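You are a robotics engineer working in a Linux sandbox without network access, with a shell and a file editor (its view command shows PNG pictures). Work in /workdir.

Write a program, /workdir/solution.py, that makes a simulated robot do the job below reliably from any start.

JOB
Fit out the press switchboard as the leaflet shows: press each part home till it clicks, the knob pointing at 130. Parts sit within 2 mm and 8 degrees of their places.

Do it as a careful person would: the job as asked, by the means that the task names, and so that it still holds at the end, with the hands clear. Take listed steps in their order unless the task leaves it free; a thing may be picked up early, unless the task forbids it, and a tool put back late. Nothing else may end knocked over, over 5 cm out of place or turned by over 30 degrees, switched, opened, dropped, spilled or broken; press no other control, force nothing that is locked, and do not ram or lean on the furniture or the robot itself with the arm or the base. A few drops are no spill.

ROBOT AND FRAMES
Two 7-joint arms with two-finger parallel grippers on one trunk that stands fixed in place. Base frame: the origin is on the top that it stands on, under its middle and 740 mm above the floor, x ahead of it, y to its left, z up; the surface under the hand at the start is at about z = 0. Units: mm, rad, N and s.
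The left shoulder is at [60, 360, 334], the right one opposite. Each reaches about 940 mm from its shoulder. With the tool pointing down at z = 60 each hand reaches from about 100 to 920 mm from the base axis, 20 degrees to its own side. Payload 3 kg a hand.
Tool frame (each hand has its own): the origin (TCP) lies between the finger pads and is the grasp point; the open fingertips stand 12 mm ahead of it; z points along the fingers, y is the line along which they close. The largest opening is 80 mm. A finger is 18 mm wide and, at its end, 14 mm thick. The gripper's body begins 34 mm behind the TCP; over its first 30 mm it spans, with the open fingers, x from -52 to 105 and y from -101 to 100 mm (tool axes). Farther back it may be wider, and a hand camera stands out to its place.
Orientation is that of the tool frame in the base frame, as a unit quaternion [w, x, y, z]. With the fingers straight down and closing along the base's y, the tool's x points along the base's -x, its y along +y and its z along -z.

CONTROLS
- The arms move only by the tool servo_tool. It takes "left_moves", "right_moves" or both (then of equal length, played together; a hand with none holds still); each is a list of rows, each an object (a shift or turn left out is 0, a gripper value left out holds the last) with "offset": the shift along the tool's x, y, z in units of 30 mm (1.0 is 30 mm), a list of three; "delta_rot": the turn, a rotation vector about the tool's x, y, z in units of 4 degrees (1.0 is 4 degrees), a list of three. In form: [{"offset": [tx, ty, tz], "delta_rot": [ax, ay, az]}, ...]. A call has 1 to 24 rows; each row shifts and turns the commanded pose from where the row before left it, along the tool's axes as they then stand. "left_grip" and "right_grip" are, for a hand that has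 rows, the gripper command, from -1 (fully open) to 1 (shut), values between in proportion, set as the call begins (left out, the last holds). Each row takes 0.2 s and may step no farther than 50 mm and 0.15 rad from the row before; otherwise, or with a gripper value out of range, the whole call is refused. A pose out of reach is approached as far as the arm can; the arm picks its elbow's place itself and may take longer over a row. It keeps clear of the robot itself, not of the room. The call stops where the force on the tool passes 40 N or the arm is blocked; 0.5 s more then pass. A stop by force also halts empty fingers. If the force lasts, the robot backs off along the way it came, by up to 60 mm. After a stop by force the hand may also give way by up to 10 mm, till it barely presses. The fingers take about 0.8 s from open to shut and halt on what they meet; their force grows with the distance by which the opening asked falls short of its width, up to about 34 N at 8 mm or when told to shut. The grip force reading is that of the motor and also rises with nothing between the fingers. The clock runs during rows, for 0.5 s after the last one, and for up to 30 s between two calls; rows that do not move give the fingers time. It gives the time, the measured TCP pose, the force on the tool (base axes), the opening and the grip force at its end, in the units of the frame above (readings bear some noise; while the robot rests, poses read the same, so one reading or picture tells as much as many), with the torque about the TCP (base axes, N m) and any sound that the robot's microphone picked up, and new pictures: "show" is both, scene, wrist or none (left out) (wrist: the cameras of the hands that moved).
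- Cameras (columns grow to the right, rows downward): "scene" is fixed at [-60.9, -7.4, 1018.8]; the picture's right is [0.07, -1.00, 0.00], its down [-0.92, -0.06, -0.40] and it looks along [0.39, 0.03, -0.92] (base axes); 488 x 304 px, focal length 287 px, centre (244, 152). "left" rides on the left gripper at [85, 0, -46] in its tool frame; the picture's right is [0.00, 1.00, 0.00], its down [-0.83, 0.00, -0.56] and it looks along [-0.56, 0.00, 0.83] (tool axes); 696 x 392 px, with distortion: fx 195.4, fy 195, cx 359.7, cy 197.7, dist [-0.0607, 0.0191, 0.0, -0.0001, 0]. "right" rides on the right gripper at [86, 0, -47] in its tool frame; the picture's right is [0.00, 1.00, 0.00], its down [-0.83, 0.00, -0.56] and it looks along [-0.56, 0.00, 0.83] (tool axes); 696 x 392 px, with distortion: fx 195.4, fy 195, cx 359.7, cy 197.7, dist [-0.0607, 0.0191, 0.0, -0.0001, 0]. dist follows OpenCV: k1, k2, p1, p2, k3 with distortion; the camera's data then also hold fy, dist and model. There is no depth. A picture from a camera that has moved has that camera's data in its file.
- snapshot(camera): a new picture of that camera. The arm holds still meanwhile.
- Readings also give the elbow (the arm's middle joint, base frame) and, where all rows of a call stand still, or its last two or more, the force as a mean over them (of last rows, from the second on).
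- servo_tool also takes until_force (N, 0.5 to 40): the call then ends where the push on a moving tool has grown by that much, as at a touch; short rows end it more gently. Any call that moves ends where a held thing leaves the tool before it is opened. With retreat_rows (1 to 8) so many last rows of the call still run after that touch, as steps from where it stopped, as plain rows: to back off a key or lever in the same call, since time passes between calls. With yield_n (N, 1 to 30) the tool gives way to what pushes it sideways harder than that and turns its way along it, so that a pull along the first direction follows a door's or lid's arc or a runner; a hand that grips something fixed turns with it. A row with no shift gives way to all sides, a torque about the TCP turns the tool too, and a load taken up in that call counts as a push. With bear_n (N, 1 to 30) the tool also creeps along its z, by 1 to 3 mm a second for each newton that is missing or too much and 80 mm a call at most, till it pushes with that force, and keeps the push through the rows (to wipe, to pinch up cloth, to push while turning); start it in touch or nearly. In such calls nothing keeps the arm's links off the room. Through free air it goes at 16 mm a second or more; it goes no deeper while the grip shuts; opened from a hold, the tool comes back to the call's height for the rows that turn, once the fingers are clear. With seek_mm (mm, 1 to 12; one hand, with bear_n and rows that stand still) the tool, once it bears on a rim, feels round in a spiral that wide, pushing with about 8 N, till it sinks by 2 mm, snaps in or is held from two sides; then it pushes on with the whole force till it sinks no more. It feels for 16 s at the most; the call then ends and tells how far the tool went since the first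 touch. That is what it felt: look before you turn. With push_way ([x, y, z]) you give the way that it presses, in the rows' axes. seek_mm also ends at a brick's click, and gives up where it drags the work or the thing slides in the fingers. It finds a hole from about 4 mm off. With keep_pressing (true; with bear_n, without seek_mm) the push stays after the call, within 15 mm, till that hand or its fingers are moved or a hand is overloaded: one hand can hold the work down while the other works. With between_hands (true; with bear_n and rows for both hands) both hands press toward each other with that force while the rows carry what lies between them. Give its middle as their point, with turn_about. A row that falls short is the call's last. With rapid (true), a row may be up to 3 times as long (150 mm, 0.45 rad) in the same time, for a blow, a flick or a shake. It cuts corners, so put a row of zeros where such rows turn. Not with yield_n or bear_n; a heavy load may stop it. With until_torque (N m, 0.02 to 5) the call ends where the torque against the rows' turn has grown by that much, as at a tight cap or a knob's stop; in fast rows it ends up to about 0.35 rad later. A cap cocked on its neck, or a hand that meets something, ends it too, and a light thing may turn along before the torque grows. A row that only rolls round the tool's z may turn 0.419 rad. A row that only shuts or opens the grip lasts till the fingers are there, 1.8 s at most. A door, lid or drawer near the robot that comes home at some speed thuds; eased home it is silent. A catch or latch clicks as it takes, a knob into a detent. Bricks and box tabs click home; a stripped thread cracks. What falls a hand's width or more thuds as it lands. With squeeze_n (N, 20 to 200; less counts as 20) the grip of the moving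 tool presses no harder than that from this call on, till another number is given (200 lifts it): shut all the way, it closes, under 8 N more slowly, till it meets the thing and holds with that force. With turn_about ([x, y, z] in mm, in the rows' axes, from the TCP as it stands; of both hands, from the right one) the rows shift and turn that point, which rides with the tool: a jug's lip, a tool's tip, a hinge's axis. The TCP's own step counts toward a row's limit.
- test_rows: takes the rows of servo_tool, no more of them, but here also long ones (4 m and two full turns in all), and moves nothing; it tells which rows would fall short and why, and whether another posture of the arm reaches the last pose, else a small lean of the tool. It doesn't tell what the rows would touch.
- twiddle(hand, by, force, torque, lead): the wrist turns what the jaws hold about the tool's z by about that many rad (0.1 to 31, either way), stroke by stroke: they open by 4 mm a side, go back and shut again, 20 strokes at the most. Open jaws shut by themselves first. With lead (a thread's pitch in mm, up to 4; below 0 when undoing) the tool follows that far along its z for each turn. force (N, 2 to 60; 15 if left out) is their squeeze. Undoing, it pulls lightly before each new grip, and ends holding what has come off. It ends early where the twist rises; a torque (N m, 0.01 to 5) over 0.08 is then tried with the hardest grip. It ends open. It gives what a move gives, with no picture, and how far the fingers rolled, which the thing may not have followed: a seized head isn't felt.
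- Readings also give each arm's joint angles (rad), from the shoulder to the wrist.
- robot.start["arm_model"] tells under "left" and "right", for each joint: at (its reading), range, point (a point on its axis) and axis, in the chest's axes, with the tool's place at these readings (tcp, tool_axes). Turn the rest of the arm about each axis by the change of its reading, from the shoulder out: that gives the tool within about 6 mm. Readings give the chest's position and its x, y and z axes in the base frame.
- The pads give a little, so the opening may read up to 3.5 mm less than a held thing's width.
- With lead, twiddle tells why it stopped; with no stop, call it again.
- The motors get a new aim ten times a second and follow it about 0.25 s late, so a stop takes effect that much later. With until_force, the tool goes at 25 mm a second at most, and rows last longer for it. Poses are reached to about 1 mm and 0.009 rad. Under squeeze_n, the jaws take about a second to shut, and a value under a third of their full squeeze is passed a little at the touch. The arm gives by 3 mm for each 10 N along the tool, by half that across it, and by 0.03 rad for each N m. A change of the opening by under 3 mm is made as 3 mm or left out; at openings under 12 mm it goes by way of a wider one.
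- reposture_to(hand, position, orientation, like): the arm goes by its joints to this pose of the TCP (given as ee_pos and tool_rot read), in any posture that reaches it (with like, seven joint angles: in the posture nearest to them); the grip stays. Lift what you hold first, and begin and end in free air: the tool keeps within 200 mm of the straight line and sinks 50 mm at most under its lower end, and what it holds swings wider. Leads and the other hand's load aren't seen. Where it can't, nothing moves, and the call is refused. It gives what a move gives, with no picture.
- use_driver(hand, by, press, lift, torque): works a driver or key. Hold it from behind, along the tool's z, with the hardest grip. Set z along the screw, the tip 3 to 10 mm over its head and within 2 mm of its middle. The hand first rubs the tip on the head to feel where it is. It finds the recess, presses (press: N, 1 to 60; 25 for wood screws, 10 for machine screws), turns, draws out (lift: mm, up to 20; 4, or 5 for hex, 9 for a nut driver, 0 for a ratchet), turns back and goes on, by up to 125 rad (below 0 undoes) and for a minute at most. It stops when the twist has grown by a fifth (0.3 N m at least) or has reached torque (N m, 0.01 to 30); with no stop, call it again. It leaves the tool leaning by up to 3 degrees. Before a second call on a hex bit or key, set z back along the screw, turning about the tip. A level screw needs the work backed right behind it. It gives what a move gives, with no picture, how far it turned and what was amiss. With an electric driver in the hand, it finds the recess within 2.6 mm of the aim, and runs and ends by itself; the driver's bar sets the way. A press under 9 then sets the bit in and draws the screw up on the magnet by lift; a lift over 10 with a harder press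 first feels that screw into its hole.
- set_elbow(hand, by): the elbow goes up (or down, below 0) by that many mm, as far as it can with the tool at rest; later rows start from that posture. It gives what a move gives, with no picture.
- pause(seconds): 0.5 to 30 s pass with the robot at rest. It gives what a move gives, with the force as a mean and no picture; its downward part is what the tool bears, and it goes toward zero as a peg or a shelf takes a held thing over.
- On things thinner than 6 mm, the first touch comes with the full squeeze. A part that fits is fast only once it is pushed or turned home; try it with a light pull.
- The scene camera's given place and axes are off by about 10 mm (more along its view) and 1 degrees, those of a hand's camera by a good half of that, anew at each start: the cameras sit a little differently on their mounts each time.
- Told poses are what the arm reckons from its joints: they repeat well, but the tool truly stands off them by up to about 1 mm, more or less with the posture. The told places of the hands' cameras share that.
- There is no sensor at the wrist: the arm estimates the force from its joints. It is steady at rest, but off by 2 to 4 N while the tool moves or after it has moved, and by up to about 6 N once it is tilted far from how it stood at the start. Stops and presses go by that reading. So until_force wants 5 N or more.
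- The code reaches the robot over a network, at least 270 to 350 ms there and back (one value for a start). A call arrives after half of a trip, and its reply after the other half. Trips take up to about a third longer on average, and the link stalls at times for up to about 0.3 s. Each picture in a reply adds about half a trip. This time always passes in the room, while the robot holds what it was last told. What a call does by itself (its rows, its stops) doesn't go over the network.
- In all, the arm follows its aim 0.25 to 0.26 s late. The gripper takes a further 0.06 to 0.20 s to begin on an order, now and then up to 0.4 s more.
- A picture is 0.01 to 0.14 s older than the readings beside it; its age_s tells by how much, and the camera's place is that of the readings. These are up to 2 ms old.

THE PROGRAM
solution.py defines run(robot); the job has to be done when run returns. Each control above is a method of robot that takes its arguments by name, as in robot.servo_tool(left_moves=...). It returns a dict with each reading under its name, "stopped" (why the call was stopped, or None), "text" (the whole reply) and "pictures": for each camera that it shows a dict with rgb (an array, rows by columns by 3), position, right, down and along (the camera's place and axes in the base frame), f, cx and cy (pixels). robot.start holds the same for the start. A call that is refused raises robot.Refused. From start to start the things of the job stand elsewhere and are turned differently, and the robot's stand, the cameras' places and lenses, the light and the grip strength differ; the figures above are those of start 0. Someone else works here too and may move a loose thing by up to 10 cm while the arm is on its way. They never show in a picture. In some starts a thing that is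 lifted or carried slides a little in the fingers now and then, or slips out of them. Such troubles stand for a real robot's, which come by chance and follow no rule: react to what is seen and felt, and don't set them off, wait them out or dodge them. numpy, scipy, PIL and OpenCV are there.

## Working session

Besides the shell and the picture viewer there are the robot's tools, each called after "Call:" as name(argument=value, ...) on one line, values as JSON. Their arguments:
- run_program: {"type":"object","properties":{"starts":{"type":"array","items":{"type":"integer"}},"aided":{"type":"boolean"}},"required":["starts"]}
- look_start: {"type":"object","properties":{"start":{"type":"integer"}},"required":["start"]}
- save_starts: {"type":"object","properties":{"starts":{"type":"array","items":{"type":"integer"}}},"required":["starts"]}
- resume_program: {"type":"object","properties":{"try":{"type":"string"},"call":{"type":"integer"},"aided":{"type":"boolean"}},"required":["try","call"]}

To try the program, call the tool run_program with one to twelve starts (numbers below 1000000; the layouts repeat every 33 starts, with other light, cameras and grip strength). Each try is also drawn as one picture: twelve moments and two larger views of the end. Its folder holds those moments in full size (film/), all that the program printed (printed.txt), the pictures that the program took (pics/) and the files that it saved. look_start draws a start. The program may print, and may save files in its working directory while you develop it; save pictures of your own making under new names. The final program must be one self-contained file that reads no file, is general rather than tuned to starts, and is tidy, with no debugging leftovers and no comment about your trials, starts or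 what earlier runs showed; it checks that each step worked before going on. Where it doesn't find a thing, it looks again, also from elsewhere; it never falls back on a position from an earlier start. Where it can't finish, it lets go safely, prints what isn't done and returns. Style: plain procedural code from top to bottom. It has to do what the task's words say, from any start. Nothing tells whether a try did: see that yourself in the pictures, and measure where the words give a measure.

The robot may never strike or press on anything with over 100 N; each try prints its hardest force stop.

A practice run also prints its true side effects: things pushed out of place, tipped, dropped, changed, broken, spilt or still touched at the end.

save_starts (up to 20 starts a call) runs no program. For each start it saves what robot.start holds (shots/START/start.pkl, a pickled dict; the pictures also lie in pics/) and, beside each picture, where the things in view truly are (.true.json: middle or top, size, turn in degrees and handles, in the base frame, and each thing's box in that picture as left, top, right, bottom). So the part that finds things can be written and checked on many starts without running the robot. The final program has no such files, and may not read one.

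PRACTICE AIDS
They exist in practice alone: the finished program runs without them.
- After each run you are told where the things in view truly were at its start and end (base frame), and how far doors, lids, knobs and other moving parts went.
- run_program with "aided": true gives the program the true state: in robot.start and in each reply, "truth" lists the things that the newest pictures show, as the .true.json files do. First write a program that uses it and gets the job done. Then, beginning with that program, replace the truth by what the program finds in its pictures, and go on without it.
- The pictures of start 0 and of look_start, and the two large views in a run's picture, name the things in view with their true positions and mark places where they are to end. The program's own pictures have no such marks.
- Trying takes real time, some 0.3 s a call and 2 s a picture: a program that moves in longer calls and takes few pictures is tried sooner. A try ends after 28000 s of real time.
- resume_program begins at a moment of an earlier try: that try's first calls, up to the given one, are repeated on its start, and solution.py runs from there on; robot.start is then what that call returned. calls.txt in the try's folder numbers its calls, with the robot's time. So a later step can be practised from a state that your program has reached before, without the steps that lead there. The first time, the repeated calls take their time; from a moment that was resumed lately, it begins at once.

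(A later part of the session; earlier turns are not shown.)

```bash
cd /workdir; cat dev/p5_plan.py
```

```text
# ---------------------------------------------------------------- choosing grips

# Where a part can be taken: the axis along which the jaws close and two corners of what lies between them.
LAMP_GRIPS = [(1, (-4, -10.7, 0), (4, 10.7, 14)), (2, (-4.5, -4.5, -11), (4.5, 4.5, 18))]
GRIPS = {"fuse": [(0, (-22, -6.5, 8), (22, 6.5, 25)), (0, (-30, -11, 0), (30, 11, 8)),
                  (1, (-20, -7.2, 8), (20, 7.2, 25)), (1, (-28, -12, 0), (28, 12, 8)),
                  (2, (-12, -6.5, 0), (12, 6.5, 26))],
         "relay": [(0, (-18, -13, 2), (18, 13, 40)), (1, (-16, -15, 2), (16, 15, 40))]
         + [(2, (x - 4, y - 4, -11), (x + 4, y + 4, 42)) for x, y in RELAY_PINS],
         "timer": [(0, (-22, -20, 2), (22, 20, 54)), (1, (-20, -22, 2), (20, 22, 54))]
         + [(2, (x - 4, y - 4, -11), (x + 4, y + 4, 56)) for x, y in TIMER_PINS],
         "red lamp": LAMP_GRIPS, "green lamp": LAMP_GRIPS,
         "knob": [(1, (-4, -16, 0), (4, 16, 16)), (2, (-10, -10, 0), (10, 10, 20))],
         "cover": [(0, (-14.5, -29, 0), (14.5, 29, 22)), (1, (-14, -29.5, 0), (14, 29.5, 22))]}
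# A grasp: the tool's pose in the part's frame and at the pick, the width held, the opening that clears the whole
# part, and a number shared by the grasps that differ by a shift alone.
GRASP = np.dtype([("tool", float, (4, 4)), ("pick", float, (4, 4)), ("width", float), ("spread", float),
                  ("cost", float), ("family", int)])
FLOOR = [block([-500, -500, -50], [500, 500, 0])]
LIFT, HOVER = 85.0, 45.0
DEAD_END = 18  # the cost of laying a part down so that no grip takes it straight to its seat


@functools.cache
def grasp_table(kind):
    """All ways to hold a part; they cost less the more of the pads bears on it and the nearer to its middle."""
    cells, points, found = lattice(np.arange(-8.5, 9), [0], np.arange(-8.5, 9)), HULLS[kind]["points"], []
    for axis, low, high in GRIPS[kind]:
        middle, half, face = np.add(low, high) / 2, np.subtract(high, low) / 2, np.arange(3) != axis
        closing, across = np.eye(3)[axis], np.eye(3)[face]
        centres = middle + lattice(*(np.linspace(-h - 3, h + 3, 11 + 2 * (h > 6)) for h in half[face])) @ across
        in_the_way = [shape["points"] for shape in SHAPES[kind]
                      if np.abs(shape["points"][:, axis] - middle[axis]).max() > half[axis] + 2]
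        spread = min(80, 2 * np.abs(points[:, axis] - middle[axis]).max() + 11)
        for lean, roll in itertools.product(np.radians(np.arange(0, 360, 4)), (1, -1)):
            ahead = [np.sin(lean), -np.cos(lean)] @ across
            rot = np.column_stack([np.cross(roll * closing, ahead), roll * closing, ahead])
            spots = centres[:, None] + cells @ rot.T
            touch = np.all(np.abs(spots - middle) < half, axis=2)
            area = np.maximum(touch.sum(1), 1)
            off = (spots * touch[..., None]).sum(1) / area[:, None] - SHAPES[kind][0]["middle"]
            good = (area > 58) & ((centres - 3 * ahead) @ ahead - (points @ ahead).min() < 28)
            for solid_points in in_the_way:
                over = (spots > solid_points.min(0) - 1.5) & (spots < solid_points.max(0) + 1.5)
                good &= ~over[..., face].all(2).any(1)
            grasps = np.zeros(good.sum(), GRASP)
            grasps["tool"] = pose(rot=rot)
            grasps["tool"][:, :3, 3] = centres[good] - 3 * ahead
            grasps["cost"] = (110 / area + np.abs(off) @ (face / [6, 6, 30]))[good] + (axis == 2)
            grasps["width"], grasps["spread"], grasps["family"] = 2 * half[axis], spread, len(found)
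            found.append(grasps)
    return np.concatenate(found)


def tightness(tools, widths, spreads, blocks):
    """How little room the hand has at each of some tool poses; infinite where it might touch something."""
    costs, widths, spreads = np.broadcast_arrays(np.full(len(tools), np.inf), widths, spreads)
    downward = (tools[:, 2, 2] < -0.15) & (np.abs(tools[:, 2, 1]) < 0.55) & off_feet(tools)
    for width, spread in set(zip(widths[downward], spreads[downward])):
        which = np.nonzero(downward & (widths == width) & (spreads == spread))[0]
        shut, body = hand_points(width)
        fingers = np.vstack([shut, hand_points(spread)[0]])
        costs[which] = 0
        for points, least, enough, weight in ((fingers[::19], 1.3, 2, 0), (body[::13], 4, 5, 0),
                                              (fingers, 1.3, 4, 1), (body, 4, 14, 1)):
            if len(which):
                placed = points @ tools[which, :3, :3].transpose(0, 2, 1) + tools[which, None, :3, 3]
                room = clearance(placed, blocks, far=enough)
                costs[which] += np.where(room > least, weight * ((enough - room) / (enough - least)) ** 2, np.inf)
                which = which[room > least]
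    return costs


def cheapest(grasps, extra):
    """The grasps that remain possible once a cost is added to each, the cheapest first."""
    grasps = grasps[np.isfinite(extra)]
    grasps["cost"] += extra[np.isfinite(extra)]
    return grasps[np.argsort(grasps["cost"])]


def distinct(grasps):
    return grasps[np.sort(np.unique(grasps["family"], return_index=True)[1])]


def pickings(kind, at, blocks):
    """The grasps that can take a part where it lies. Round parts are taken from any side, and jaws that would
    have to close on a slant may also close on the level."""
    spins = [0.0]
    if kind in ROUND:
        spins = np.arctan2(-at[2, 1], -at[2, 0]) + np.arange(6 if abs(at[2, 2]) > 0.7 else 1) * np.pi / 6
    found, middle = [], middle_of(kind, at)
    for spin, axis in itertools.product(spins, range(3)):
        frame, table = at @ pose(rot=about(2, spin)), grasp_table(kind)
        closing = frame[:3, axis]
        slant = np.arcsin(np.clip(closing[2], -1, 1))
        for righted in ([] if abs(slant) > 0.62 else [0] if abs(slant) < 0.1 else [0, 1]):
            stance = nudged(frame, np.append([0, 0, 0], righted * slant * unit(np.cross(UP, closing))), middle)
            downward = table["tool"][:, :3, 2] @ stance[2, :3] < -0.15
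            grasps = table[(np.abs(table["tool"][:, axis, 1]) > 0.5) & downward]
            grasps["pick"], grasps["tool"] = stance @ grasps["tool"], pose(rot=about(2, spin)) @ grasps["tool"]
            grasps["family"] += 10000 * len(found)
            grasps["cost"] += 2 * righted
            found.append(grasps)
    grasps = np.concatenate(found)
    return cheapest(grasps, tightness(grasps["pick"], grasps["width"], grasps["spread"], blocks))


def puttings(grasps, target, blocks, seated):
    """Those of some grasps that can also let go of the part at a target; upright ones cost less."""
    tools = target @ grasps["tool"]
    spreads = grasps["width"] + 8 if seated else grasps["spread"]
    lean = (1 + tools[:, 2, 2]) * (3 if seated else 1)
    return cheapest(grasps, tightness(tools, grasps["width"], spreads, blocks) + lean)


def failures(job, hand, tool):
    """How often a hand has already failed at about this tool pose."""
    return sum(arm == hand and np.all(np.less(gap(at, tool), (15, 0.3))) for arm, at in job["failed"])


def ways_down(job, hand, tool, height, blocks):
    """The postures from which an arm can come down on a tool pose from a height, and how hard that is in each."""
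    key = hand, height, *(tool[:3] * [20, 20, 20, 0.1]).round().ravel()
    if key not in job["ways"]:
        joints, costs = rated_postures(hand, [shifted(tool, height * UP), tool], blocks)
        easy = costs < costs.min(initial=np.inf) + 5
        job["ways"][key] = joints[easy], costs[easy] / 2 + 4 * failures(job, hand, tool)
    return job["ways"][key]


def easiest_leg(job, legs, blocks, hands, seated, worst=np.inf):
    """Of some (cost, grasp, pick, target), the one that an arm does most easily; None if there is none below worst."""
    best = None
    for (cost, grasp, pick, target), hand in itertools.product(sorted(legs, key=lambda leg: leg[0]), hands):
        if cost >= worst:
            break
        ends, end_costs = ways_down(job, hand, target @ grasp["tool"], HOVER if seated else LIFT, blocks)
        if cost + end_costs.min(initial=np.inf) >= worst:
            continue
        starts, start_costs = (ends, np.zeros(len(ends))) if pick is None else ways_down(job, hand, pick, LIFT, blocks)
        sweeps = np.linalg.norm((starts[:, None] - ends) * [0.7, 1, 0.7, 1, 1, 1, 0.5], axis=2)
        costs = cost + start_costs[:, None] + end_costs + 0.8 * np.maximum(0, sweeps - 1.5)
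        if costs.min(initial=np.inf) < worst:
            worst, (i, j) = costs.min(), np.unravel_index(costs.argmin(), costs.shape)
            best = {"hand": hand, "grasp": grasp, "pick": pick, "target": target, "postures": (starts[i], ends[j]),
                    "cost": worst, "seated": seated}
    return best


def seat_poses(job, kind):
    """The poses in which a part fits the next free seat of its kind."""
    seat = next(seat for wanted, seat in job["to do"] if wanted == kind)
    count = {"fuse": 2, "cover": 2, "red lamp": 20, "green lamp": 20}.get(kind, 1)
    return [job["board"] @ pose(seat, about(2, 2 * np.pi * k / count)) for k in range(count)]


def seating_legs(job, kind, grasps, blocks):
    """The ways to seat a part in some grasps; the knob is best held so that the camera sees its pointer."""
    if kind == "knob":
        facing = unit((grasps["tool"] @ CAMERA)[:, :3, 3] - 20 * UP)[:, 2]
        grasps = cheapest(grasps, 10 * np.maximum(0, 0.6 - facing))
    return [(grasp["cost"], grasp, grasp["pick"], target) for target in seat_poses(job, kind)
            for grasp in distinct(puttings(grasps, target, blocks, True))]


def standing(blocks, ground=MAT_TOP):
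    """The blocks that rise above some ground."""
    return [(frame, half) for frame, half in blocks if frame[2, 3] + np.abs(frame[2, :3]) @ half > ground + 5]


def free_spots(job, kind, blocks, count, apart):
    """Roomy places on the mat or the bench, off the mat's edge and the arms' feet, some in easy reach of each arm."""
    places = lattice(np.arange(-240, 101, 20), np.arange(-440, 461, 20), [0])
    beyond = (np.abs(places[:, :2]) - [140, 380]).max(1)
    places[:, 2] = MAT_TOP * (beyond < 0)
    places = carry(job["board"], places[np.abs(beyond) > HULLS[kind]["radius"] + 25 * (beyond > 0) + 5])
    room = clearance(places[:, None] + 10 * UP, standing(blocks) + job["reserved"], far=130)
    distances = [np.linalg.norm((places - SHOULDER[hand])[:, :2], axis=1) for hand in HANDS]
    usable, spots = (room > HULLS[kind]["radius"] + 10) & (np.minimum(*distances) > 245), []
    for distance in distances:
        merit = np.where(usable, room - np.maximum(0, np.abs(distance - 440) - 120), -np.inf)
        for _ in range(count):
            best = merit.argmax()
            if merit[best] > -300 and not any((places[best] == spot).all() for spot in spots):
                spots.append(places[best])
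            merit[np.linalg.norm(places - places[best], axis=1) < apart] = -np.inf
    return spots


def carrying_cost(job, *places):
    """A cost for the length of a way, and more for its stretches over the switchboard and near the bench's edges."""
    way = carry(inverse(job["board"]), np.linspace(places[:-1], places[1:], 20))[..., :2]
    over = np.all(np.abs(way) < [115, 160], axis=2).mean(0)
    brink = np.any(way < TABLE["points"].min(0)[:2] + 150, axis=2).mean(0)
    return np.linalg.norm(np.diff(places, axis=0), axis=1) @ (0.0007 + 0.003 * over + 0.015 * brink)


def layings(job, kind, grasps, way, down, blocks, hands):
    """For a part that is to rest on way instead of down: its pose on the floor, the pose to let go in, some grasps.

    Where the hand can't turn it all the way, it is left to tip over by the rest.
    """
    flat = laid(kind, np.eye(3), way, np.zeros(3), 0.0)
    for lowest in unit([way, way.round(), way + 0.2 * down, way + 0.4 * down]):
        release = laid(kind, flat[:3, :3], lowest, np.zeros(3), 0.0)
        found = (grasp for grasp in distinct(puttings(grasps, release, FLOOR, False))
                 if any((ways_down(job, hand, grasp["pick"], LIFT, blocks)[1] < 6).any() for hand in hands))
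        found = [grasp for k, grasp in zip(range(37), found) if k in (0, 1, 2, 3, 6, 10, 16, 24, 36)]
        if found or way @ down < -0.5:
            break
    found = np.array(found, GRASP)
    found["cost"] += 5 * gap(flat, release)[1]
    return flat, release, found


def best_laying(job, part, grasps, spots, blocks, hands, worst):
    """The leg that lays the part down where it is best taken to its seat from, or else on another face or spot."""
    kind, down = part["kind"], -part["pose"][2, :3]
    moves = np.array([pose(spot, about(2, yaw)) for spot in spots for yaw in np.arange(12) * np.pi / 6])
    here, seat = part["pose"][:3, 3], seat_poses(job, kind)[0][:3, 3]
    detours = np.array([carrying_cost(job, here, at[:3, 3], seat) for at in moves]) - carrying_cost(job, here, seat)
    options = []
    for way in rest_ways(kind, down):
        flat, release, firsts = layings(job, kind, grasps, way, down, blocks, hands)
        if not len(firsts):
            continue
        onward, seconds = seating_legs(job, kind, pickings(kind, flat, FLOOR), blocks), []
        for hand in job["hands"]:
            legs = [(cost, grasp, None, target) for cost, grasp, _, target in onward]
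            for _ in range(3):
                leg = easiest_leg(job, legs, blocks, [hand], True)
                seconds += [leg] * bool(leg)
                legs = [other_leg for other_leg in legs if leg and other_leg[1]["family"] != leg["grasp"]["family"]]
        both = np.concatenate([firsts, np.array([leg["grasp"] for leg in seconds], GRASP)])
        tools = [release @ grasp["tool"] for grasp in firsts] + [flat @ leg["grasp"]["tool"] for leg in seconds]
        extra = np.array([tightness(moves @ tool, width, spread, blocks) - tightness(tool[None], width, spread, FLOOR)
                          for tool, width, spread in zip(tools, both["width"], both["spread"])]).T
        extra[:, :len(firsts)] += detours[:, None]
        for at, costs in zip(moves, extra + both["cost"]):
            there = [(cost, grasp, grasp["pick"], at @ release) for cost, grasp in zip(costs, firsts)]
            onward = [(cost, leg["grasp"], at @ flat @ leg["grasp"]["tool"], leg["target"])
                      for cost, leg in zip(costs[len(firsts):], seconds)]
            stuck = DEAD_END + 4 * (way @ down > 0.9)
            options.append((costs[:len(firsts)].min() + costs[len(firsts):].min(initial=stuck), there, onward, stuck))
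    best, weighed = None, 0
    for least, there, onward, stuck in sorted(options, key=lambda option: option[0]):
        weighed += best is not None
        if least >= worst or (weighed > 150 and best["onward"]):
            break
        second = easiest_leg(job, onward, blocks, job["hands"], True, worst - min(leg[0] for leg in there))
        rest = second["cost"] if second else stuck
        first = easiest_leg(job, there, blocks, hands, False, worst - rest)
        if first:
            worst = first["cost"] + rest
            best = {**first, "cost": worst, "onward": second}
    return best


def plan_leg(job, part, grasps=None, hands=None, may_seat=True):
    """What to do next with a part, or with one that a hand holds in a given grasp: seat it, or lay it down anew."""
    blocks, hands, job["ways"] = obstacles(job, part), hands or job["hands"], {}
    for give in (0, 20, 45):
        if grasps is None or not len(grasps):
            grasps = pickings(part["kind"], part["pose"], obstacles(job, part, give))
    due = may_seat and part["kind"] == job["to do"][0][0]
    leg = easiest_leg(job, seating_legs(job, part["kind"], grasps, blocks), blocks, hands, True) if due else None
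    for too_hard, count, apart in ((7, 6, 90), (DEAD_END, 30, 30)):
        spots = free_spots(job, part["kind"], blocks, count, apart) if cost_of(leg) > too_hard and len(grasps) else []
        if spots:
            leg = best_laying(job, part, grasps, spots, blocks, hands, cost_of(leg)) or leg
    return leg


def slides(job, part, blocks):
    """The straight ways on which a part can slide, as (merit, shift): the roomier their end, the better.

    A round part would roll away if it fell over an edge.
    """
    points = np.vstack([carry(frame, half * lattice(*[np.linspace(-1, 1, 5)] * 3))
                        for frame, half in part_blocks(part["kind"], part["pose"])])
    middle, walls = middle_of(part["kind"], part["pose"]), standing(blocks, points[:, 2].min())
    shifts = np.arange(0, 121, 8)[:, None] * about(2, np.arange(24) * np.pi / 12)[:, None, :, 0]
    room = clearance(points + shifts[:, :, None], walls)
    free = np.logical_and.accumulate(room > np.clip(room[:, :1] - 0.5, -3, 1), axis=1)
    shifts = shifts[:, 3::3][free[:, 3::3]]
    on_board = carry(inverse(job["board"]), middle + shifts)
    shifts = shifts[np.all(np.abs(on_board[:, :2] - [-60, 0]) < [230, 470], axis=1)]
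    if not len(shifts):
        return []
    ends, ground = middle + shifts, ground_under(job["board"], middle)
    merits = clearance(ends[:, None], walls + job["reserved"], far=80) + np.minimum(to_feet(ends), 260)
    falls = [ground_under(job["board"], beyond) < ground - 5 for beyond in ends + 20 * unit(shifts)]
    merits -= 0.1 * np.linalg.norm(shifts, axis=1) + 200 * np.array(falls) * (part["kind"] in ROUND)
    return sorted(zip(merits, shifts), key=lambda slide: -slide[0])


def push_starts(part, way):
    """Tool poses just behind a part from which the closed fingers can push it one way, and their costs."""
    middle, points = middle_of(part["kind"], part["pose"]), carry(part["pose"], HULLS[part["kind"]]["points"])
    rows = lattice((0, 0.2, 0.45, 0.8), np.arange(8) * np.pi / 4, np.arange(12) * np.pi / 6, (3, 17), (0, -11, 11))
    tilt, bearing, yaw, height, aside = rows[(rows[:, 0] > 0) | (rows[:, 1] == 0)].T
    heading = about(2, np.arctan2(way[1], way[0]))
    tools = np.tile(np.eye(4), (len(tilt), 1, 1))
    rots = tools[:, :3, :3] = heading @ about(2, bearing) @ about(1, tilt) @ about(2, yaw - bearing) @ about(0, np.pi)
    tools[:, :3, 3] = middle - 6 * rots[:, :, 2] + aside[:, None] * heading[:, 1] - 18 * way
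    tools[:, 2, 3] = points[:, 2].min() + height - (rots[:, 2] @ hand_points(0)[0].T).min(1)
    own = part_blocks(part["kind"], part["pose"])
    touching = reached = ~np.isfinite(tightness(tools, 0, 0, own))
    for _ in range(13):
        tools[touching, :3, 3] -= 4 * way
        touching = touching.copy()
        touching[touching] = ~np.isfinite(tightness(tools[touching], 0, 0, own))
    costs = 4 * (1 - np.cos(tilt)) + np.abs(np.sin(2 * yaw)) + height / 8 + np.abs(aside) / 6
    return tools[reached & ~touching], costs[reached & ~touching]


def shoving(job, starts, costs, shift, blocks):
    """The easiest way to push along a shift from one of some tool poses; None if there is none."""
    for share in np.linspace(0, 1, int(np.linalg.norm(shift) / 16) + 2):
        tools = starts.copy()
        tools[:, :3, 3] += share * shift
        extra = tightness(tools, 0, 0, blocks)
        starts, costs = starts[np.isfinite(extra)], (costs + extra / 3)[np.isfinite(extra)]
    best = None
    for k, hand in itertools.product(np.argsort(costs)[:100], job["hands"]):
        if costs[k] + 1 >= cost_of(best):
            break
        tools = [shifted(starts[k], by) for by in (LIFT * UP, 0, shift, shift + LIFT * UP)]
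        joints, strains = rated_postures(hand, tools, blocks)
        cost = costs[k] + strains.min(initial=np.inf) / 2 + 4 * failures(job, hand, starts[k])
        if cost < cost_of(best):
            best = {"hand": hand, "pick": starts[k], "shift": shift, "postures": [joints[strains.argmin()]],
                    "cost": cost}
    return best


def plan_shove(job, part):
    """A push that leaves a part where it is easier to take; None if there is none."""
    blocks, kind, legs = obstacles(job, part), part["kind"], []
    starts = functools.cache(lambda way: push_starts(part, np.array(way)))
    lowest = carry(part["pose"], HULLS[kind]["points"])[:, 2].min()
    for merit, shift in slides(job, part, blocks)[:60]:
        leg = shoving(job, *starts(tuple(unit(shift).round(4))), shift, blocks)
        if leg:
            ground = ground_under(job["board"], middle_of(kind, part["pose"]) + shift)
            end = shifted(part["pose"], shift + (ground - lowest) * UP)
            takes = [(grasp["cost"], grasp, None, end) for grasp in distinct(pickings(kind, end, blocks))]
            ease = min(15, cost_of(easiest_leg(job, takes, blocks, job["hands"], False, 15)))
            legs.append({**leg, "target": end, "cost": leg["cost"] + ease - merit / 15})
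            log(job, "  slide", shift, "merit %.0f ease %.1f" % (merit, ease), describe(job, leg)) if job.get("talk") else 0  # DEV
        if len(legs) == 8:
            break
    return min(legs, key=cost_of, default=None)


def cost_of(leg):
    return leg["cost"] if leg else np.inf


def loose_parts(job):
    return [part for part in job["parts"] if part["pose"] is not None and not part["seated"]]


def in_the_way(job, part, worst):
    """The loose parts that block a much easier plan for a part; the room that this plan needs is kept free of them."""
    wish = plan_leg({**job, "parts": [thing for thing in job["parts"] if thing["seated"]], "reserved": []}, part)
    if cost_of(wish) + 3 >= worst:
        return []
    legs = [wish, wish.get("onward") or wish]
    ends = [0, 1, 2, 3] if worst > DEAD_END else [0, 3]
    tools = np.array([tool for leg in legs for tool in (leg["pick"], leg["target"] @ leg["grasp"]["tool"])])[ends]
    grasps = np.array([leg["grasp"] for leg in legs], GRASP).repeat(2)[ends]
    blockers = [thing for thing in loose_parts(job) if thing is not part and tightness(
        tools, grasps["width"], grasps["spread"], part_blocks(thing["kind"], thing["pose"])).sum() > 1]
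    job["reserved"] += [block([-52, -102, -116], [108, 102, 12], tool @ pose(40 * UP * k))
                        for tool in tools for k in (0, -1) if blockers]
    return blockers


def leg_or_shove(job, part, leg):
    """A push in place of a leg, where there is none or the part has been missed twice running."""
    return leg if leg and part["misses"] % 3 < 2 else plan_shove(job, part) or leg


def next_leg(job, kind):
    """The part to move next, with its leg: one of this kind, or one that is in its way."""
    wanted = [part for part in loose_parts(job) if part["kind"] == kind]
    plans = sorted(((part, plan_leg({**job, "reserved": []}, part)) for part in wanted),
                   key=lambda plan: cost_of(plan[1]) + 3 * plan[0]["misses"])
    log(job, "plans", kind, [describe(job, leg) for _, leg in plans])  # DEV
    least = min((cost_of(leg) for _, leg in plans), default=0)
    blockers = ((blocker, plan_leg(job, blocker)) for part in wanted if least > 9
                for blocker in in_the_way(job, part, least))
    for part, leg in itertools.chain(blockers, plans):
        leg = leg_or_shove(job, part, leg)
        if part["kind"] != kind or (leg and "shift" in leg): log(job, "clearing", part["kind"], describe(job, leg))  # DEV
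        if leg:
            return part, leg
    return None, None
```

```bash
cd /workdir; cat dev/p6_task.py
```

```text
# ---------------------------------------------------------------- looking round

# Where the left camera is held and what it is turned to, in the switchboard's frame; mirrored for the right one.
BOARD_VIEWS = [((-40, 250, 300), (-20, 220, 0)), ((0, 130, 220), (20, 10, 60)), ((-110, 0, 220), (10, 0, 60)),
               ((90, 20, 230), (20, 20, 60)), ((0, -120, 230), (20, 0, 60)), ((120, 120, 220), (20, 30, 60)),
               ((-110, 150, 240), (0, 40, 60)), ((20, 100, 300), (0, 70, 60))]
SEARCH_VIEWS = [[((-40, 300, 300), (-40, 290, 0)), ((-140, 110, 280), (-100, 130, 0))],
                [((60, 370, 250), (40, 380, 0)), ((-170, 350, 250), (-170, 350, 0)), ((70, 150, 260), (80, 130, 0)),
                 ((-50, 70, 270), (-10, 50, 60))],
                [((-60, 520, 330), (-60, 520, 0)), ((-220, 170, 330), (-250, 170, 0)),
                 ((120, 240, 300), (200, 220, 0))]]
WIDE_SEARCH = (20, 14, 10, 7, 5, 3, 2)


def view_from(job, hand, joints, tool):
    """A view from a pose of the tool, with the fingers out of the way; None if the hand can't get there."""
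    if not travel(job, hand, joints, tool):
        return None
    if opening(job, hand) < 60:
        set_opening(job, hand, 80)
    return take_view(job, hand)


def look(job, hand, eye, target):
    """A view from a place toward a target; None if the hand can't get there."""
    ways = viewpoints(job, hand, np.array(eye, float), target, airspace(job))[:3]
    return next(filter(None, (view_from(job, hand, joints, tool) for _, joints, tool in ways)), None)


def look_on_board(job, hand, side, eye, target):
    mirror = [1, 1 if side == "left" else -1, 1]
    return look(job, hand, *carry(job["board"], np.array([eye, target]) * mirror))


def calibrate(job, hand, views):
    """Fit the hand camera's mount and the switchboard's pose to views all round it; the pose, or None."""
    level = pose(job["board"][:3, 3] * [1, 1, 0], about(2, turn_vector(job["board"][:3, :3])[2]))
    ground, good, places = [(UNDERLAY + [TABLE], level)], [], []
    for view in itertools.chain(list(views), (look_on_board(job, hand, hand, *ends) for ends in BOARD_VIEWS)):
        if view:
            views += [view] * all(view is not known for known in views)
            fits = [fit(job, [view], SWITCHBOARD, shifted(level, way * view["told"][:3, 2]), ground, WIDE_SEARCH)
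                    for way in (-12, 0, 12)]
            board, share, _ = max(fits, key=lambda result: result[2])
            good, places = (good + [view], places + [board[:3, 3]]) if share > 0.35 else (good, places)
            if len(good) == 6:
                break
    while len(good) > 2:
        system = np.vstack([np.hstack([np.eye(3), -view["told"][:3, :3]]) for view in good])
        ties = np.diag([0, 0, 0.3, 0.05, 0.05, 0.03])
        both = np.linalg.solve(system.T @ system + ties ** 2, system.T @ np.concatenate(places))
        misses = np.linalg.norm((system @ both).reshape(-1, 3) - places, axis=1)
        if misses.max() < 4:
            job["mount"][hand] = pose(both[3:])
            board, share, _ = fit(job, good, SWITCHBOARD, pose(both[:3], level[:3, :3]), ground, (7, 5, 3, 2, 2),
                                  np.diag([20, 20, 2, 0.003, 0.003, 0.1]), level, calibrate=True)
            log(job, "calibrated", hand, len(good), "%.2f" % share, misses, board[:3, 3], job["mount"][hand][:3, 3])  # DEV
            return board if share > 0.3 else None
        del good[misses.argmax()], places[misses.argmax()]
    return None


def find_board(job):
    """Find the switchboard and bring both hands' reckoning into line with it; False if it isn't found."""
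    for hand, y in (("right", -220), ("left", 150), ("right", -480), ("left", 400), ("right", -50)):
        job["board"], job["mount"][hand] = None, pose()
        views = list(filter(None, [look(job, hand, [300, y, 450], [365, y, 0])]))
        board, match = spot_board(job, views[0]) if views else (None, 0)
        if match > 0.5:
            job["board"] = board
            job["board"] = calibrate(job, hand, views)
        if job["board"] is not None:
            break
    else:
        return False
    hand, more = other(hand), []
    board = calibrate(job, hand, more)
    if board is None:
        job["hands"] = [other(hand)]
    else:
        shift = job["shift"][hand] = job["board"][:3, 3] - board[:3, 3]
        job["aim"][hand] = shifted(job["aim"][hand], shift)
        views += [{**view, "told": shifted(view["told"], shift), "tool": shifted(view["tool"], shift)} for view in more]
    job["first views"] = views
    return True


def close_ups(job, place):
    """Views of a place from different sides, one after the other, by the hand that gets round it more easily."""
    blocks, bench, choices = airspace(job), bench_of(job), []
    for hand in job["hands"]:
        ways = []
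        for angle in np.arange(8) * np.pi / 4:
            for slope, distance in ((0.6, 160), (0.35, 200)):
                back = about(2, angle) @ about(1, slope) @ UP
                hidden = cast(bench, place + back * distance, -back[None])[0][0] < distance - 25
                found = [] if hidden else viewpoints(job, hand, place + back * distance, place, blocks)
                if found:
                    ways.append((found[0][0] + 4 * (0.6 - slope), angle, *found[0][1:]))
                    break
        order = []
        while ways:
            costs = [way[0] + 8 * max([np.cos(way[1] - taken[1]) for taken in order] + [0]) for way in ways]
            order.append(ways.pop(np.argmin(costs)))
        cost = sum(way[0] for way in order[:3]) + 6 * max(0, 4 - len(order)) + 3 * is_parked(job, hand)
        choices.append((cost, hand, order))
    _, hand, order = min(choices, key=lambda choice: choice[0])
    return filter(None, (view_from(job, hand, joints, tool) for _, _, joints, tool in order))


def measure(job, part, place, guess=None):
    """Take the part's exact pose from close views of a place; False if it isn't there."""
    views = []
    for view in close_ups(job, place):
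        views.append(view)
        coloured = part["kind"] != "fuse" or not on_panel(job["board"], place)
        if len(views) == 1 and guess is None and coloured and not touching_planes(job, views, part, place):
            break
        if len(views) >= (3 if coloured and part["kind"] != "knob" else 4):
            at, share = pose_from_views(job, views, part, place, guess)
            log(job, "measured", part["kind"], view["hand"], "%.2f" % share, at is not None and (carry(inverse(job["board"]), middle_of(part["kind"], at)), -at[2, :3], job["dev"]))  # DEV
            if share > 0.27:
                lowest = min(carry(at, HULLS[part["kind"]]["points"]), key=lambda point: point[2])
                sunk = ground_under(job["board"], lowest) - lowest[2]
                part["pose"] = shifted(at, UP * sunk * (0 < sunk < 5))
                return True
            if share < 0.15 or len(views) > 4:
                break
    return False


def search_views(job, stage):
    views = []
    for side in sorted(HANDS, key=lambda hand: is_parked(job, hand)):
        for places in SEARCH_VIEWS[stage]:
            views += [look_on_board(job, side, side, *places) or look_on_board(job, other(side), side, *places)]
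    return list(filter(None, views))


def find_parts(job, needed):
    """Measure every loose part whose pose isn't known, looking farther and farther for those of the needed kind."""
    views, tried = job.pop("first views", []), {kind: [] for kind in SHAPES}
    for part in job["parts"]:
        if part["pose"] is None and part["guess"] is not None:
            measure(job, part, middle_of(part["kind"], part["guess"]), part["guess"])
        part["guess"] = None
    for stage in range(len(SEARCH_VIEWS) + 1):
        lost = [part for part in job["parts"] if part["pose"] is None]
        if not lost or (stage > 1 and all(part["kind"] != needed for part in lost)):
            return
        if stage < len(SEARCH_VIEWS) and (stage or not views):
            views += search_views(job, stage)
        elif stage:
            views, tried = search_views(job, 0) + search_views(job, 1), {kind: [] for kind in SHAPES}
        for part in lost:
            seen = sightings(job, views, part)
            if stage and part["kind"] == "fuse":
                seen += line_sightings(job, views, part)
            places = [place for score, place in best_apart(seen) if score > 0.06
                      and all(np.linalg.norm(place - old) > 15 for old in tried[part["kind"]])]
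            log(job, "sightings", part["kind"], [carry(inverse(job["board"]), place)[:2] for place in places[:2 + stage]])  # DEV
            for place in places[:2 + stage]:
                if measure(job, part, place):
                    break
                tried[part["kind"]].append(place)


def forget(part, guess):
    part["pose"], part["guess"] = None, guess


def still_there(job, view, part):
    """The part's pose as a new view shows it; None if the view shows that it has been moved."""
    at, share, evidence = fit(job, [view], SHAPES[part["kind"]], part["pose"], scenery(job, part), (4, 2, 2),
                              np.diag([1.5, 1.5, 0.3, 0.005, 0.005, 0.02]))
    log(job, "  still", part["kind"], "%.2f %.0f" % (share, evidence), brief(at, part["pose"]))  # DEV
    if (share < 0.2 and evidence < -8) or gap(at, part["pose"])[0] > 5:
        return None
    return at if share > 0.25 else part["pose"]


# ---------------------------------------------------------------- handling the parts

def reach(job, hand, tool, height, posture):
    """Bring the tool to a height over a pose, in a posture from which it can go straight down to it."""
    above = shifted(tool, height * UP)
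    if np.all(np.less(gap(job["aim"][hand], above), (40, 0.25))):
        if move(job, hand, above, 10, until_force=15) and in_reach(job, hand, tool):
            return True
    for near, pull in ((posture, 3), (joints_of(job, hand), 0.5), (PARKED, 0.25)):
        joints = best_posture(hand, [above, tool], obstacles(job), near, pull)[0]
        if joints is None or let_slip(job, hand):
            return False
        if travel(job, hand, joints, above) and in_reach(job, hand, shifted(tool, -1.5 * UP)):
            return True
    return False


def settle(job, hand, goal):
    """Take out what is left of the tool's distance from a goal."""
    miss = goal[:3, 3] - measured(job, hand)[:3, 3]
    if 0.35 < np.linalg.norm(miss) < 4:
        move(job, hand, shifted(job["aim"][hand], miss))


def rise(job, hand, height):
    """Lift the tool; where the arm can't go straight up, on a slant away from its foot."""
    start = job["aim"][hand]
    away = unit((start[:3, 3] - SHOULDER[hand]) * [1, 1, 0])
    for slant in (0, 0, 0.2, 0.5):
        move(job, hand, shifted(start, height * (UP + slant * away)), 15)
        if measured(job, hand)[2, 3] > start[2, 3] + height - 15:
            return
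        log(job, "rise failed", hand, job["now"]["stopped"], brief(measured(job, hand), start))  # DEV


def nothing_moved(job, hand, part, place):
    """Look once more at a part and its neighbours; those that have been moved are forgotten."""
    view = take_view(job, hand)
    near = [thing for thing in loose_parts(job) if np.linalg.norm(thing["pose"][:3, 3] - place) < 200]
    for thing, at in [(thing, still_there(job, view, thing)) for thing in near]:
        if at is None and not thing["doubted"]:
            forget(thing, thing["pose"])
        elif at is not None and thing is part:
            part["pose"] = at
        thing["doubted"] = at is None
    return all(thing["pose"] is not None for thing in near)


def work_loose(job, hand, tool):
    """Draw up a part that sticks, for as long as it creeps, by a pull too light to lift what it sticks in."""
    pull, heights = 13 if on_panel(job["board"], tool[:3, 3]) else 21, []
    while len(heights) < 8 or heights[-1] > heights[-8] + 0.5:
        hold_still(job, hand, 6, bear_n=pull, push_way=tool[2, :3].tolist())
        job["aim"][hand] = measured(job, hand)
        heights.append(job["aim"][hand][2, 3] - tool[2, 3])
        if heights[-1] > 14:
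            break
    log(job, "  worked loose", np.array(heights), job["now"][hand + "_force"], opening(job, hand))  # DEV


def grip(job, hand, tool, grasp):
    """Shut the jaws on a part and lift it; False, and the jaws open again, if it isn't between them or stays stuck."""
    settle(job, hand, tool)
    set_opening(job, hand, 0)
    log(job, "  gripped", opening(job, hand), grasp["width"], job["now"][hand + "_force"])  # DEV
    if abs(opening(job, hand) - grasp["width"]) < 3 + 0.12 * grasp["width"]:
        move(job, hand, shifted(tool, 14 * UP), 7, until_force=12)
        log(job, "  lifted", brief(measured(job, hand), tool), job["now"]["stopped"], job["now"][hand + "_force"])  # DEV
        job["held"][hand] = grasp["width"]
        if measured(job, hand)[2, 3] < tool[2, 3] + 10 and not let_slip(job, hand):
            work_loose(job, hand, tool)
        if measured(job, hand)[2, 3] > tool[2, 3] + 10 and job["now"][hand + "_force"][2] > -10:
            return True
        job["held"][hand] = None
        move(job, hand, tool, 5, until_force=8)
    set_opening(job, hand, grasp["spread"])
    return False


def shove(job, hand, tool, shift):
    """Push gently along a shift and draw back a little; False if the part wouldn't slide."""
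    move(job, hand, shifted(tool, shift), 5, until_force=8)
    log(job, "  shoved", brief(measured(job, hand), tool), job["now"]["stopped"], job["now"][hand + "_force"])  # DEV
    gone = gap(measured(job, hand), tool)[0]
    move(job, hand, shifted(job["aim"][hand], -min(gone, 6) * unit(shift)))
    return gone > 15


def begin_leg(job, part, leg):
    """Take or push a part as planned, unless it or a neighbour has been moved; the hand ends up in the air."""
    hand, tool, before, done = leg["hand"], leg["pick"], part["pose"], False
    set_opening(job, hand, leg["grasp"]["spread"] if "grasp" in leg else 0)
    if reach(job, hand, tool, LIFT, leg["postures"][0]):
        if not nothing_moved(job, hand, part, tool[:3, 3]):
            return
        tool = part["pose"] @ inverse(before) @ tool
        forget(part, part["pose"])
        if move(job, hand, shifted(tool, 40 * UP), until_force=15) or not job["now"]["stopped"]:
            move(job, hand, tool, 8, until_force=15)
        log(job, "  at pick", brief(measured(job, hand), tool), job["now"]["stopped"], job["now"][hand + "_force"])  # DEV
        if gap(measured(job, hand), tool)[0] < 3:
            done = grip(job, hand, tool, leg["grasp"]) if "grasp" in leg else shove(job, hand, tool, leg["shift"])
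        if done and "shift" in leg:
            forget(part, leg["target"])
        rise(job, hand, tool[2, 3] + LIFT - job["aim"][hand][2, 3])
    part["misses"] = 0 if done else part["misses"] + 1
    job["failed"] += [(hand, tool)] * (not done)


def has_slid(job, view, part, grasp):
    """Whether a view shows that the held part no longer sits in the hand as it was taken."""
    at, axes = view["tool"] @ inverse(grasp), view["tool"][:3, :3]
    spread = np.kron(np.eye(2), axes) * [1, 0.8, 1, 0.005, 0.01, 0.005]
    fits = [fit(job, [view], SHAPES[part["kind"]], shifted(at, axes @ shift), scenery(job, part), (3, 2, 2), spread, at)
            for shift in lattice((-1.5, 1.5), [0], (-1.5, 1.5))]
    _, share, evidence = max(fits, key=lambda result: result[2])
    log(job, "  in hand", "%.2f %.0f" % (share, evidence), "SLID" * bool(share < 0.25 and evidence < -8))  # DEV
    return share < 0.25 and evidence < -8


def board_in(job, view, part, grasp):
    """The switchboard's pose as a view shows it; if it has been shifted on the bench, that is taken over."""
    known = job["board"]
    held = SHAPES[part["kind"]], view["tool"] @ inverse(grasp)
    others = [(UNDERLAY + [TABLE], known), held] + scenery(job, part)[1:]
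    near = fit(job, [view], SWITCHBOARD, known, others, (3, 2, 2), np.diag([0.7, 0.7, 0.4, 0.001, 0.001, 0.003]))
    far = fit(job, [view], SWITCHBOARD, known, others, WIDE_SEARCH, np.diag([20, 20, 0.3, 0.001, 0.001, 0.1]))
    log(job, "  board", "%.2f" % near[1], brief(near[0], known), "far %.2f" % far[1], brief(far[0], known), "MOVED" * bool(far[1] > max(0.3, near[1] + 0.1)))  # DEV
    if far[1] > max(0.3, near[1] + 0.1):
        job["board"] = far[0]
        for thing in job["parts"]:
            thing["pose"] = far[0] @ inverse(known) @ thing["pose"] if thing["seated"] else thing["pose"]
        return far[0]
    return near[0] if near[1] > 0.3 else known


def clicked(job):
    return any(word in sound for sound in job["heard"] for word in ("snap", "click"))


def knob_seen(job, hand, part, at, shifts):
    """The knob's pose near a given one, with its pointer as a new view shows it; None if it isn't made out."""
    view = take_view(job, hand)
    spread = np.kron(np.eye(2), at[:3, :3]) * [1, 1, 1, 0.02, 0.02, 0.3]
    body = max((fit(job, [view], SHAPES["knob"][:3], shifted(at, shift), scenery(job, part), (3, 2, 2), spread)
                for shift in shifts), key=lambda result: result[2])[0]
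    fits = [fit(job, [view], SHAPES["knob"], start, scenery(job, part), (2, 2, 2), spread)
            for start in (at, pointer_turned(job, [view], at), pointer_turned(job, [view], body))]
    found, share, _ = max(fits, key=lambda result: result[2])
    log(job, "  pointer", [(round(r[2]), round(np.degrees(turn_vector((inverse(at) @ r[0])[:3, :3]))[2], 1)) for r in fits], brief(found, at), "%.2f" % share)  # DEV
    return found if share > 0.27 else None


def aim_pointer(job, part, hand, grasp, above):
    """Turn the held knob till it is seen to lie as at a pose above its seat; the grasp is corrected."""
    for _ in range(3):
        tool = measured(job, hand)
        at = tool @ inverse(grasp["tool"])
        seen = knob_seen(job, hand, part, at, lattice((-4, 0, 4), [0], (-4, 0, 4)) @ tool[:3, :3].T)
        if seen is None:
            return
        grasp["tool"] = inverse(seen) @ tool
        move(job, hand, above @ grasp["tool"], 10, until_force=15)
        if gap(at, seen)[1] < 0.05:
            return


def feel_in(job, part, hand, grasp, target, width):
    """Feel the held part into its socket, searching so many mm wide; how far it then stands above its seat."""
    above = shifted(target, (19 if part["kind"] == "cover" else 14) * UP)
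    move(job, hand, above @ grasp["tool"], 10, until_force=15)
    if part["kind"] == "knob":
        aim_pointer(job, part, hand, grasp, above)
    tool = target @ grasp["tool"]
    settle(job, hand, above @ grasp["tool"])
    log(job, "  at lead", brief(measured(job, hand), above @ grasp["tool"]), job["now"]["stopped"])  # DEV
    force = 8 if part["kind"] == "knob" else 12
    hold_still(job, hand, 10, bear_n=force, seek_mm=width, push_way=(-tool[2, :3]).tolist())
    job["aim"][hand] = measured(job, hand)
    log(job, "  pushed", brief(measured(job, hand), tool), job["heard"], job["now"]["stopped"], job["now"]["text"][-330:].replace("\n", " / "))  # DEV
    return (measured(job, hand)[:3, 3] - tool[:3, 3])[2]


def come_over(job, part):
    """Bring closed fingertips over a part that stands in its socket; the hand and its pose in touch, or None."""
    top = carry(part["pose"], [0, 0, HULLS[part["kind"]]["points"][:, 2].max() + 12])
    tools = np.array([pose(top, about(2, yaw) @ about(0, np.pi)) for yaw in np.arange(24) * np.pi / 12])
    blocks = obstacles(job, part)
    room = tightness(tools, 0, 0, blocks)
    ways = [(hand, tool, cost, *best_posture(hand, [shifted(tool, HOVER * UP), tool], blocks, joints_of(job, hand)))
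            for hand in job["hands"] for tool, cost in zip(tools, room) if np.isfinite(cost)]
    ways = [way for way in ways if way[3] is not None]
    for _ in range(5 if ways else 0):
        hand, tool, _, joints, _ = min(ways, key=lambda way: way[2] + way[4] + 4 * failures(job, *way[:2]))
        set_opening(job, hand, 0)
        if reach(job, hand, tool, HOVER, joints):
            return hand, tool
        job["failed"].append((hand, tool))
    return None


def press_home(job, part):
    """Press on the top of a part till it clicks, provided that it is felt there and, if the knob, points right."""
    hand, tool = come_over(job, part) or (None, None)
    if hand and part["kind"] == "knob":
        seen = knob_seen(job, hand, part, part["pose"], [2 * UP, 5 * UP])
        if seen is not None and abs(turn_vector((inverse(part["pose"]) @ seen)[:3, :3])[2]) > 0.075:
            return
    if hand:
        if move(job, hand, shifted(tool, 11 * UP), 10, until_force=15):
            move(job, hand, shifted(tool, -4 * UP), 1, until_force=6)
        log(job, "  touched", brief(measured(job, hand), tool), job["heard"], job["now"]["stopped"], job["now"][hand + "_force"])  # DEV
        for force in (18, 30):
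            if not clicked(job) and -2 < (measured(job, hand) - tool)[2, 3] < 10:
                hold_still(job, hand, 8, bear_n=force, yield_n=3)
                job["aim"][hand] = measured(job, hand)
        log(job, "  pressed", brief(measured(job, hand), tool), job["heard"], job["now"]["stopped"], job["now"][hand + "_force"])  # DEV
        rise(job, hand, HOVER + 20)


def let_go(job, hand, spread, height):
    set_opening(job, hand, spread)
    job["held"][hand] = None
    rise(job, hand, height)


def lay_down(job, part, hand, grasp, tool):
    """Lower the held part toward a tool pose till it touches, and let go of it."""
    if move(job, hand, shifted(tool, 35 * UP), 15, until_force=15):
        move(job, hand, shifted(tool, 0.5 * UP), 6, until_force=10)
    log(job, "  laid", brief(measured(job, hand), tool), job["now"]["stopped"])  # DEV
    forget(part, tool @ inverse(grasp["tool"]))
    let_go(job, hand, grasp["spread"], LIFT)


def seat_part(job, part, hand, grasp, seat):
    """Put the part that is held over its socket in, let go and press it home; False if it didn't go in."""
    seat = inverse(job["board"]) @ seat
    for width in (4, 7):
        view = take_view(job, hand)
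        if has_slid(job, view, part, grasp["tool"]):
            return False
        job["heard"].clear()
        target = board_in(job, view, part, grasp["tool"]) @ seat
        proud = feel_in(job, part, hand, grasp, target, width)
        if let_slip(job, hand):
            return False
        if clicked(job) or proud < (4.5 if part["kind"] == "knob" else 7.5):
            let_go(job, hand, grasp["width"] + 8, HOVER + 20)
            part["pose"] = target
            if not clicked(job):
                press_home(job, part)
            part["seated"] = clicked(job)
            if not part["seated"]:
                forget(part, shifted(target, proud * UP))
            return True
        rise(job, hand, HOVER - proud)
    return False


def deliver(job, part, leg):
    """Carry the held part to its target, and seat it or lay it down there; plan anew where that fails."""
    hand, grasp, first, may_seat = leg["hand"], leg["grasp"].copy(), leg, True
    for _ in range(5):
        tool = leg["target"] @ grasp["tool"]
        if not reach(job, hand, tool, HOVER if leg["seated"] else LIFT, leg["postures"][1]):
            job["failed"] += [(hand, tool)] * (not let_slip(job, hand))
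        elif not leg["seated"]:
            return lay_down(job, part, hand, grasp, tool)
        elif seat_part(job, part, hand, grasp, leg["target"]):
            return
        else:
            may_seat = False
        if let_slip(job, hand):
            break
        grasp["cost"], grasp["pick"] = 0, first["pick"]
        held = {**part, "pose": measured(job, hand) @ inverse(grasp["tool"])}
        leg = plan_leg(job, held, np.array([grasp]), [hand], may_seat)
        log(job, "replan", describe(job, leg))  # DEV
        if not leg:
            break
    back = not let_slip(job, hand) and reach(job, hand, first["pick"], LIFT, first["postures"][0])
    here = measured(job, hand)
    below = shifted(here, (ground_under(job["board"], here[:3, 3]) - here[2, 3]) * UP)
    log(job, "gave up", part["kind"], opening(job, hand), back, measured(job, hand)[:3, 3], job["heard"], job["now"]["stopped"])  # DEV
    if let_slip(job, hand):
        job["held"][hand] = None
        forget(part, shifted(below, 12 * UP) @ inverse(grasp["tool"]))
        rise(job, hand, max(0, 140 - here[2, 3]))
    else:
        lay_down(job, part, hand, grasp, first["pick"] if back else below)


def empty_hands(job):
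    """Set down whatever is held, right where it is, and lift both hands clear."""
    for hand in HANDS:
        here = job["aim"][hand] = measured(job, hand)
        if job["held"][hand]:
            move(job, hand, shifted(here, (ground_under(job["board"], here[:3, 3]) - here[2, 3]) * UP), until_force=10)
            let_go(job, hand, min(80, job["held"][hand] + 12), LIFT)
        elif here[2, 3] < 120:
            rise(job, hand, LIFT)


def make_a_move(job, kind):
    """Find the loose parts and move the one that is next; False if there is no move to make or it broke off."""
    try:
        find_parts(job, kind)
        part, leg = next_leg(job, kind)
        if leg:
            begin_leg(job, part, leg)
            if job["held"][leg["hand"]]:
                deliver(job, part, leg)
        return bool(leg)
    except (job["robot"].Refused, ValueError) as trouble:
        print("A move broke off:", trouble)
        log(job, "Traceback", __import__("traceback").format_exc())  # DEV
        empty_hands(job)
        return False


def fit_part(job, kind):
    """Get a part of this kind into its seat; True once it has clicked home. When stuck, all is measured anew."""
    waiting, job["reserved"], tries = [part for part in job["parts"] if not part["seated"]], [], 24
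    while tries > 0 and not any(part["seated"] for part in waiting):
        tries -= 1
        if not make_a_move(job, kind):
            log(job, "stuck", kind)  # DEV
            tries -= 5
            for part in loose_parts(job):
                forget(part, part["pose"])
    return any(part["seated"] for part in waiting)


def start_job(robot):
    """All that the program knows and keeps track of."""
    job = {"robot": robot, "now": robot.start, "heard": [], "failed": [], "board": None, "to do": list(SEATS),
           "hands": HANDS, "held": dict.fromkeys(HANDS), "shift": dict.fromkeys(HANDS, np.zeros(3)),
           "mount": dict.fromkeys(HANDS, pose()), "aim": {}, "camera to tool": {},
           "parts": [{"kind": kind, "pose": None, "guess": None, "doubted": False, "misses": 0, "seated": False}
                     for kind, _ in SEATS]}
    for hand in HANDS:
        job["aim"][hand] = measured(job, hand)
        job["camera to tool"][hand] = inverse(told_camera(robot.start["pictures"][hand])) @ job["aim"][hand]
    return job


def run(robot):
    job = start_job(robot)
    for hand in HANDS:
        x, y, _ = job["aim"][hand][:3, 3]
        if x > 420:
            move(job, hand, pose([420, y + 0.35 * (SHOULDER[hand][1] - y), 370], job["aim"][hand][:3, :3]), 30)
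    to_do = job["to do"]
    if find_board(job):
        while to_do and fit_part(job, to_do[0][0]):
            to_do.pop(0)
    for hand in HANDS:
        park(job, hand)
    print("Not done: " + ", ".join(kind for kind, _ in to_do) if to_do else "All parts have clicked home.")
```

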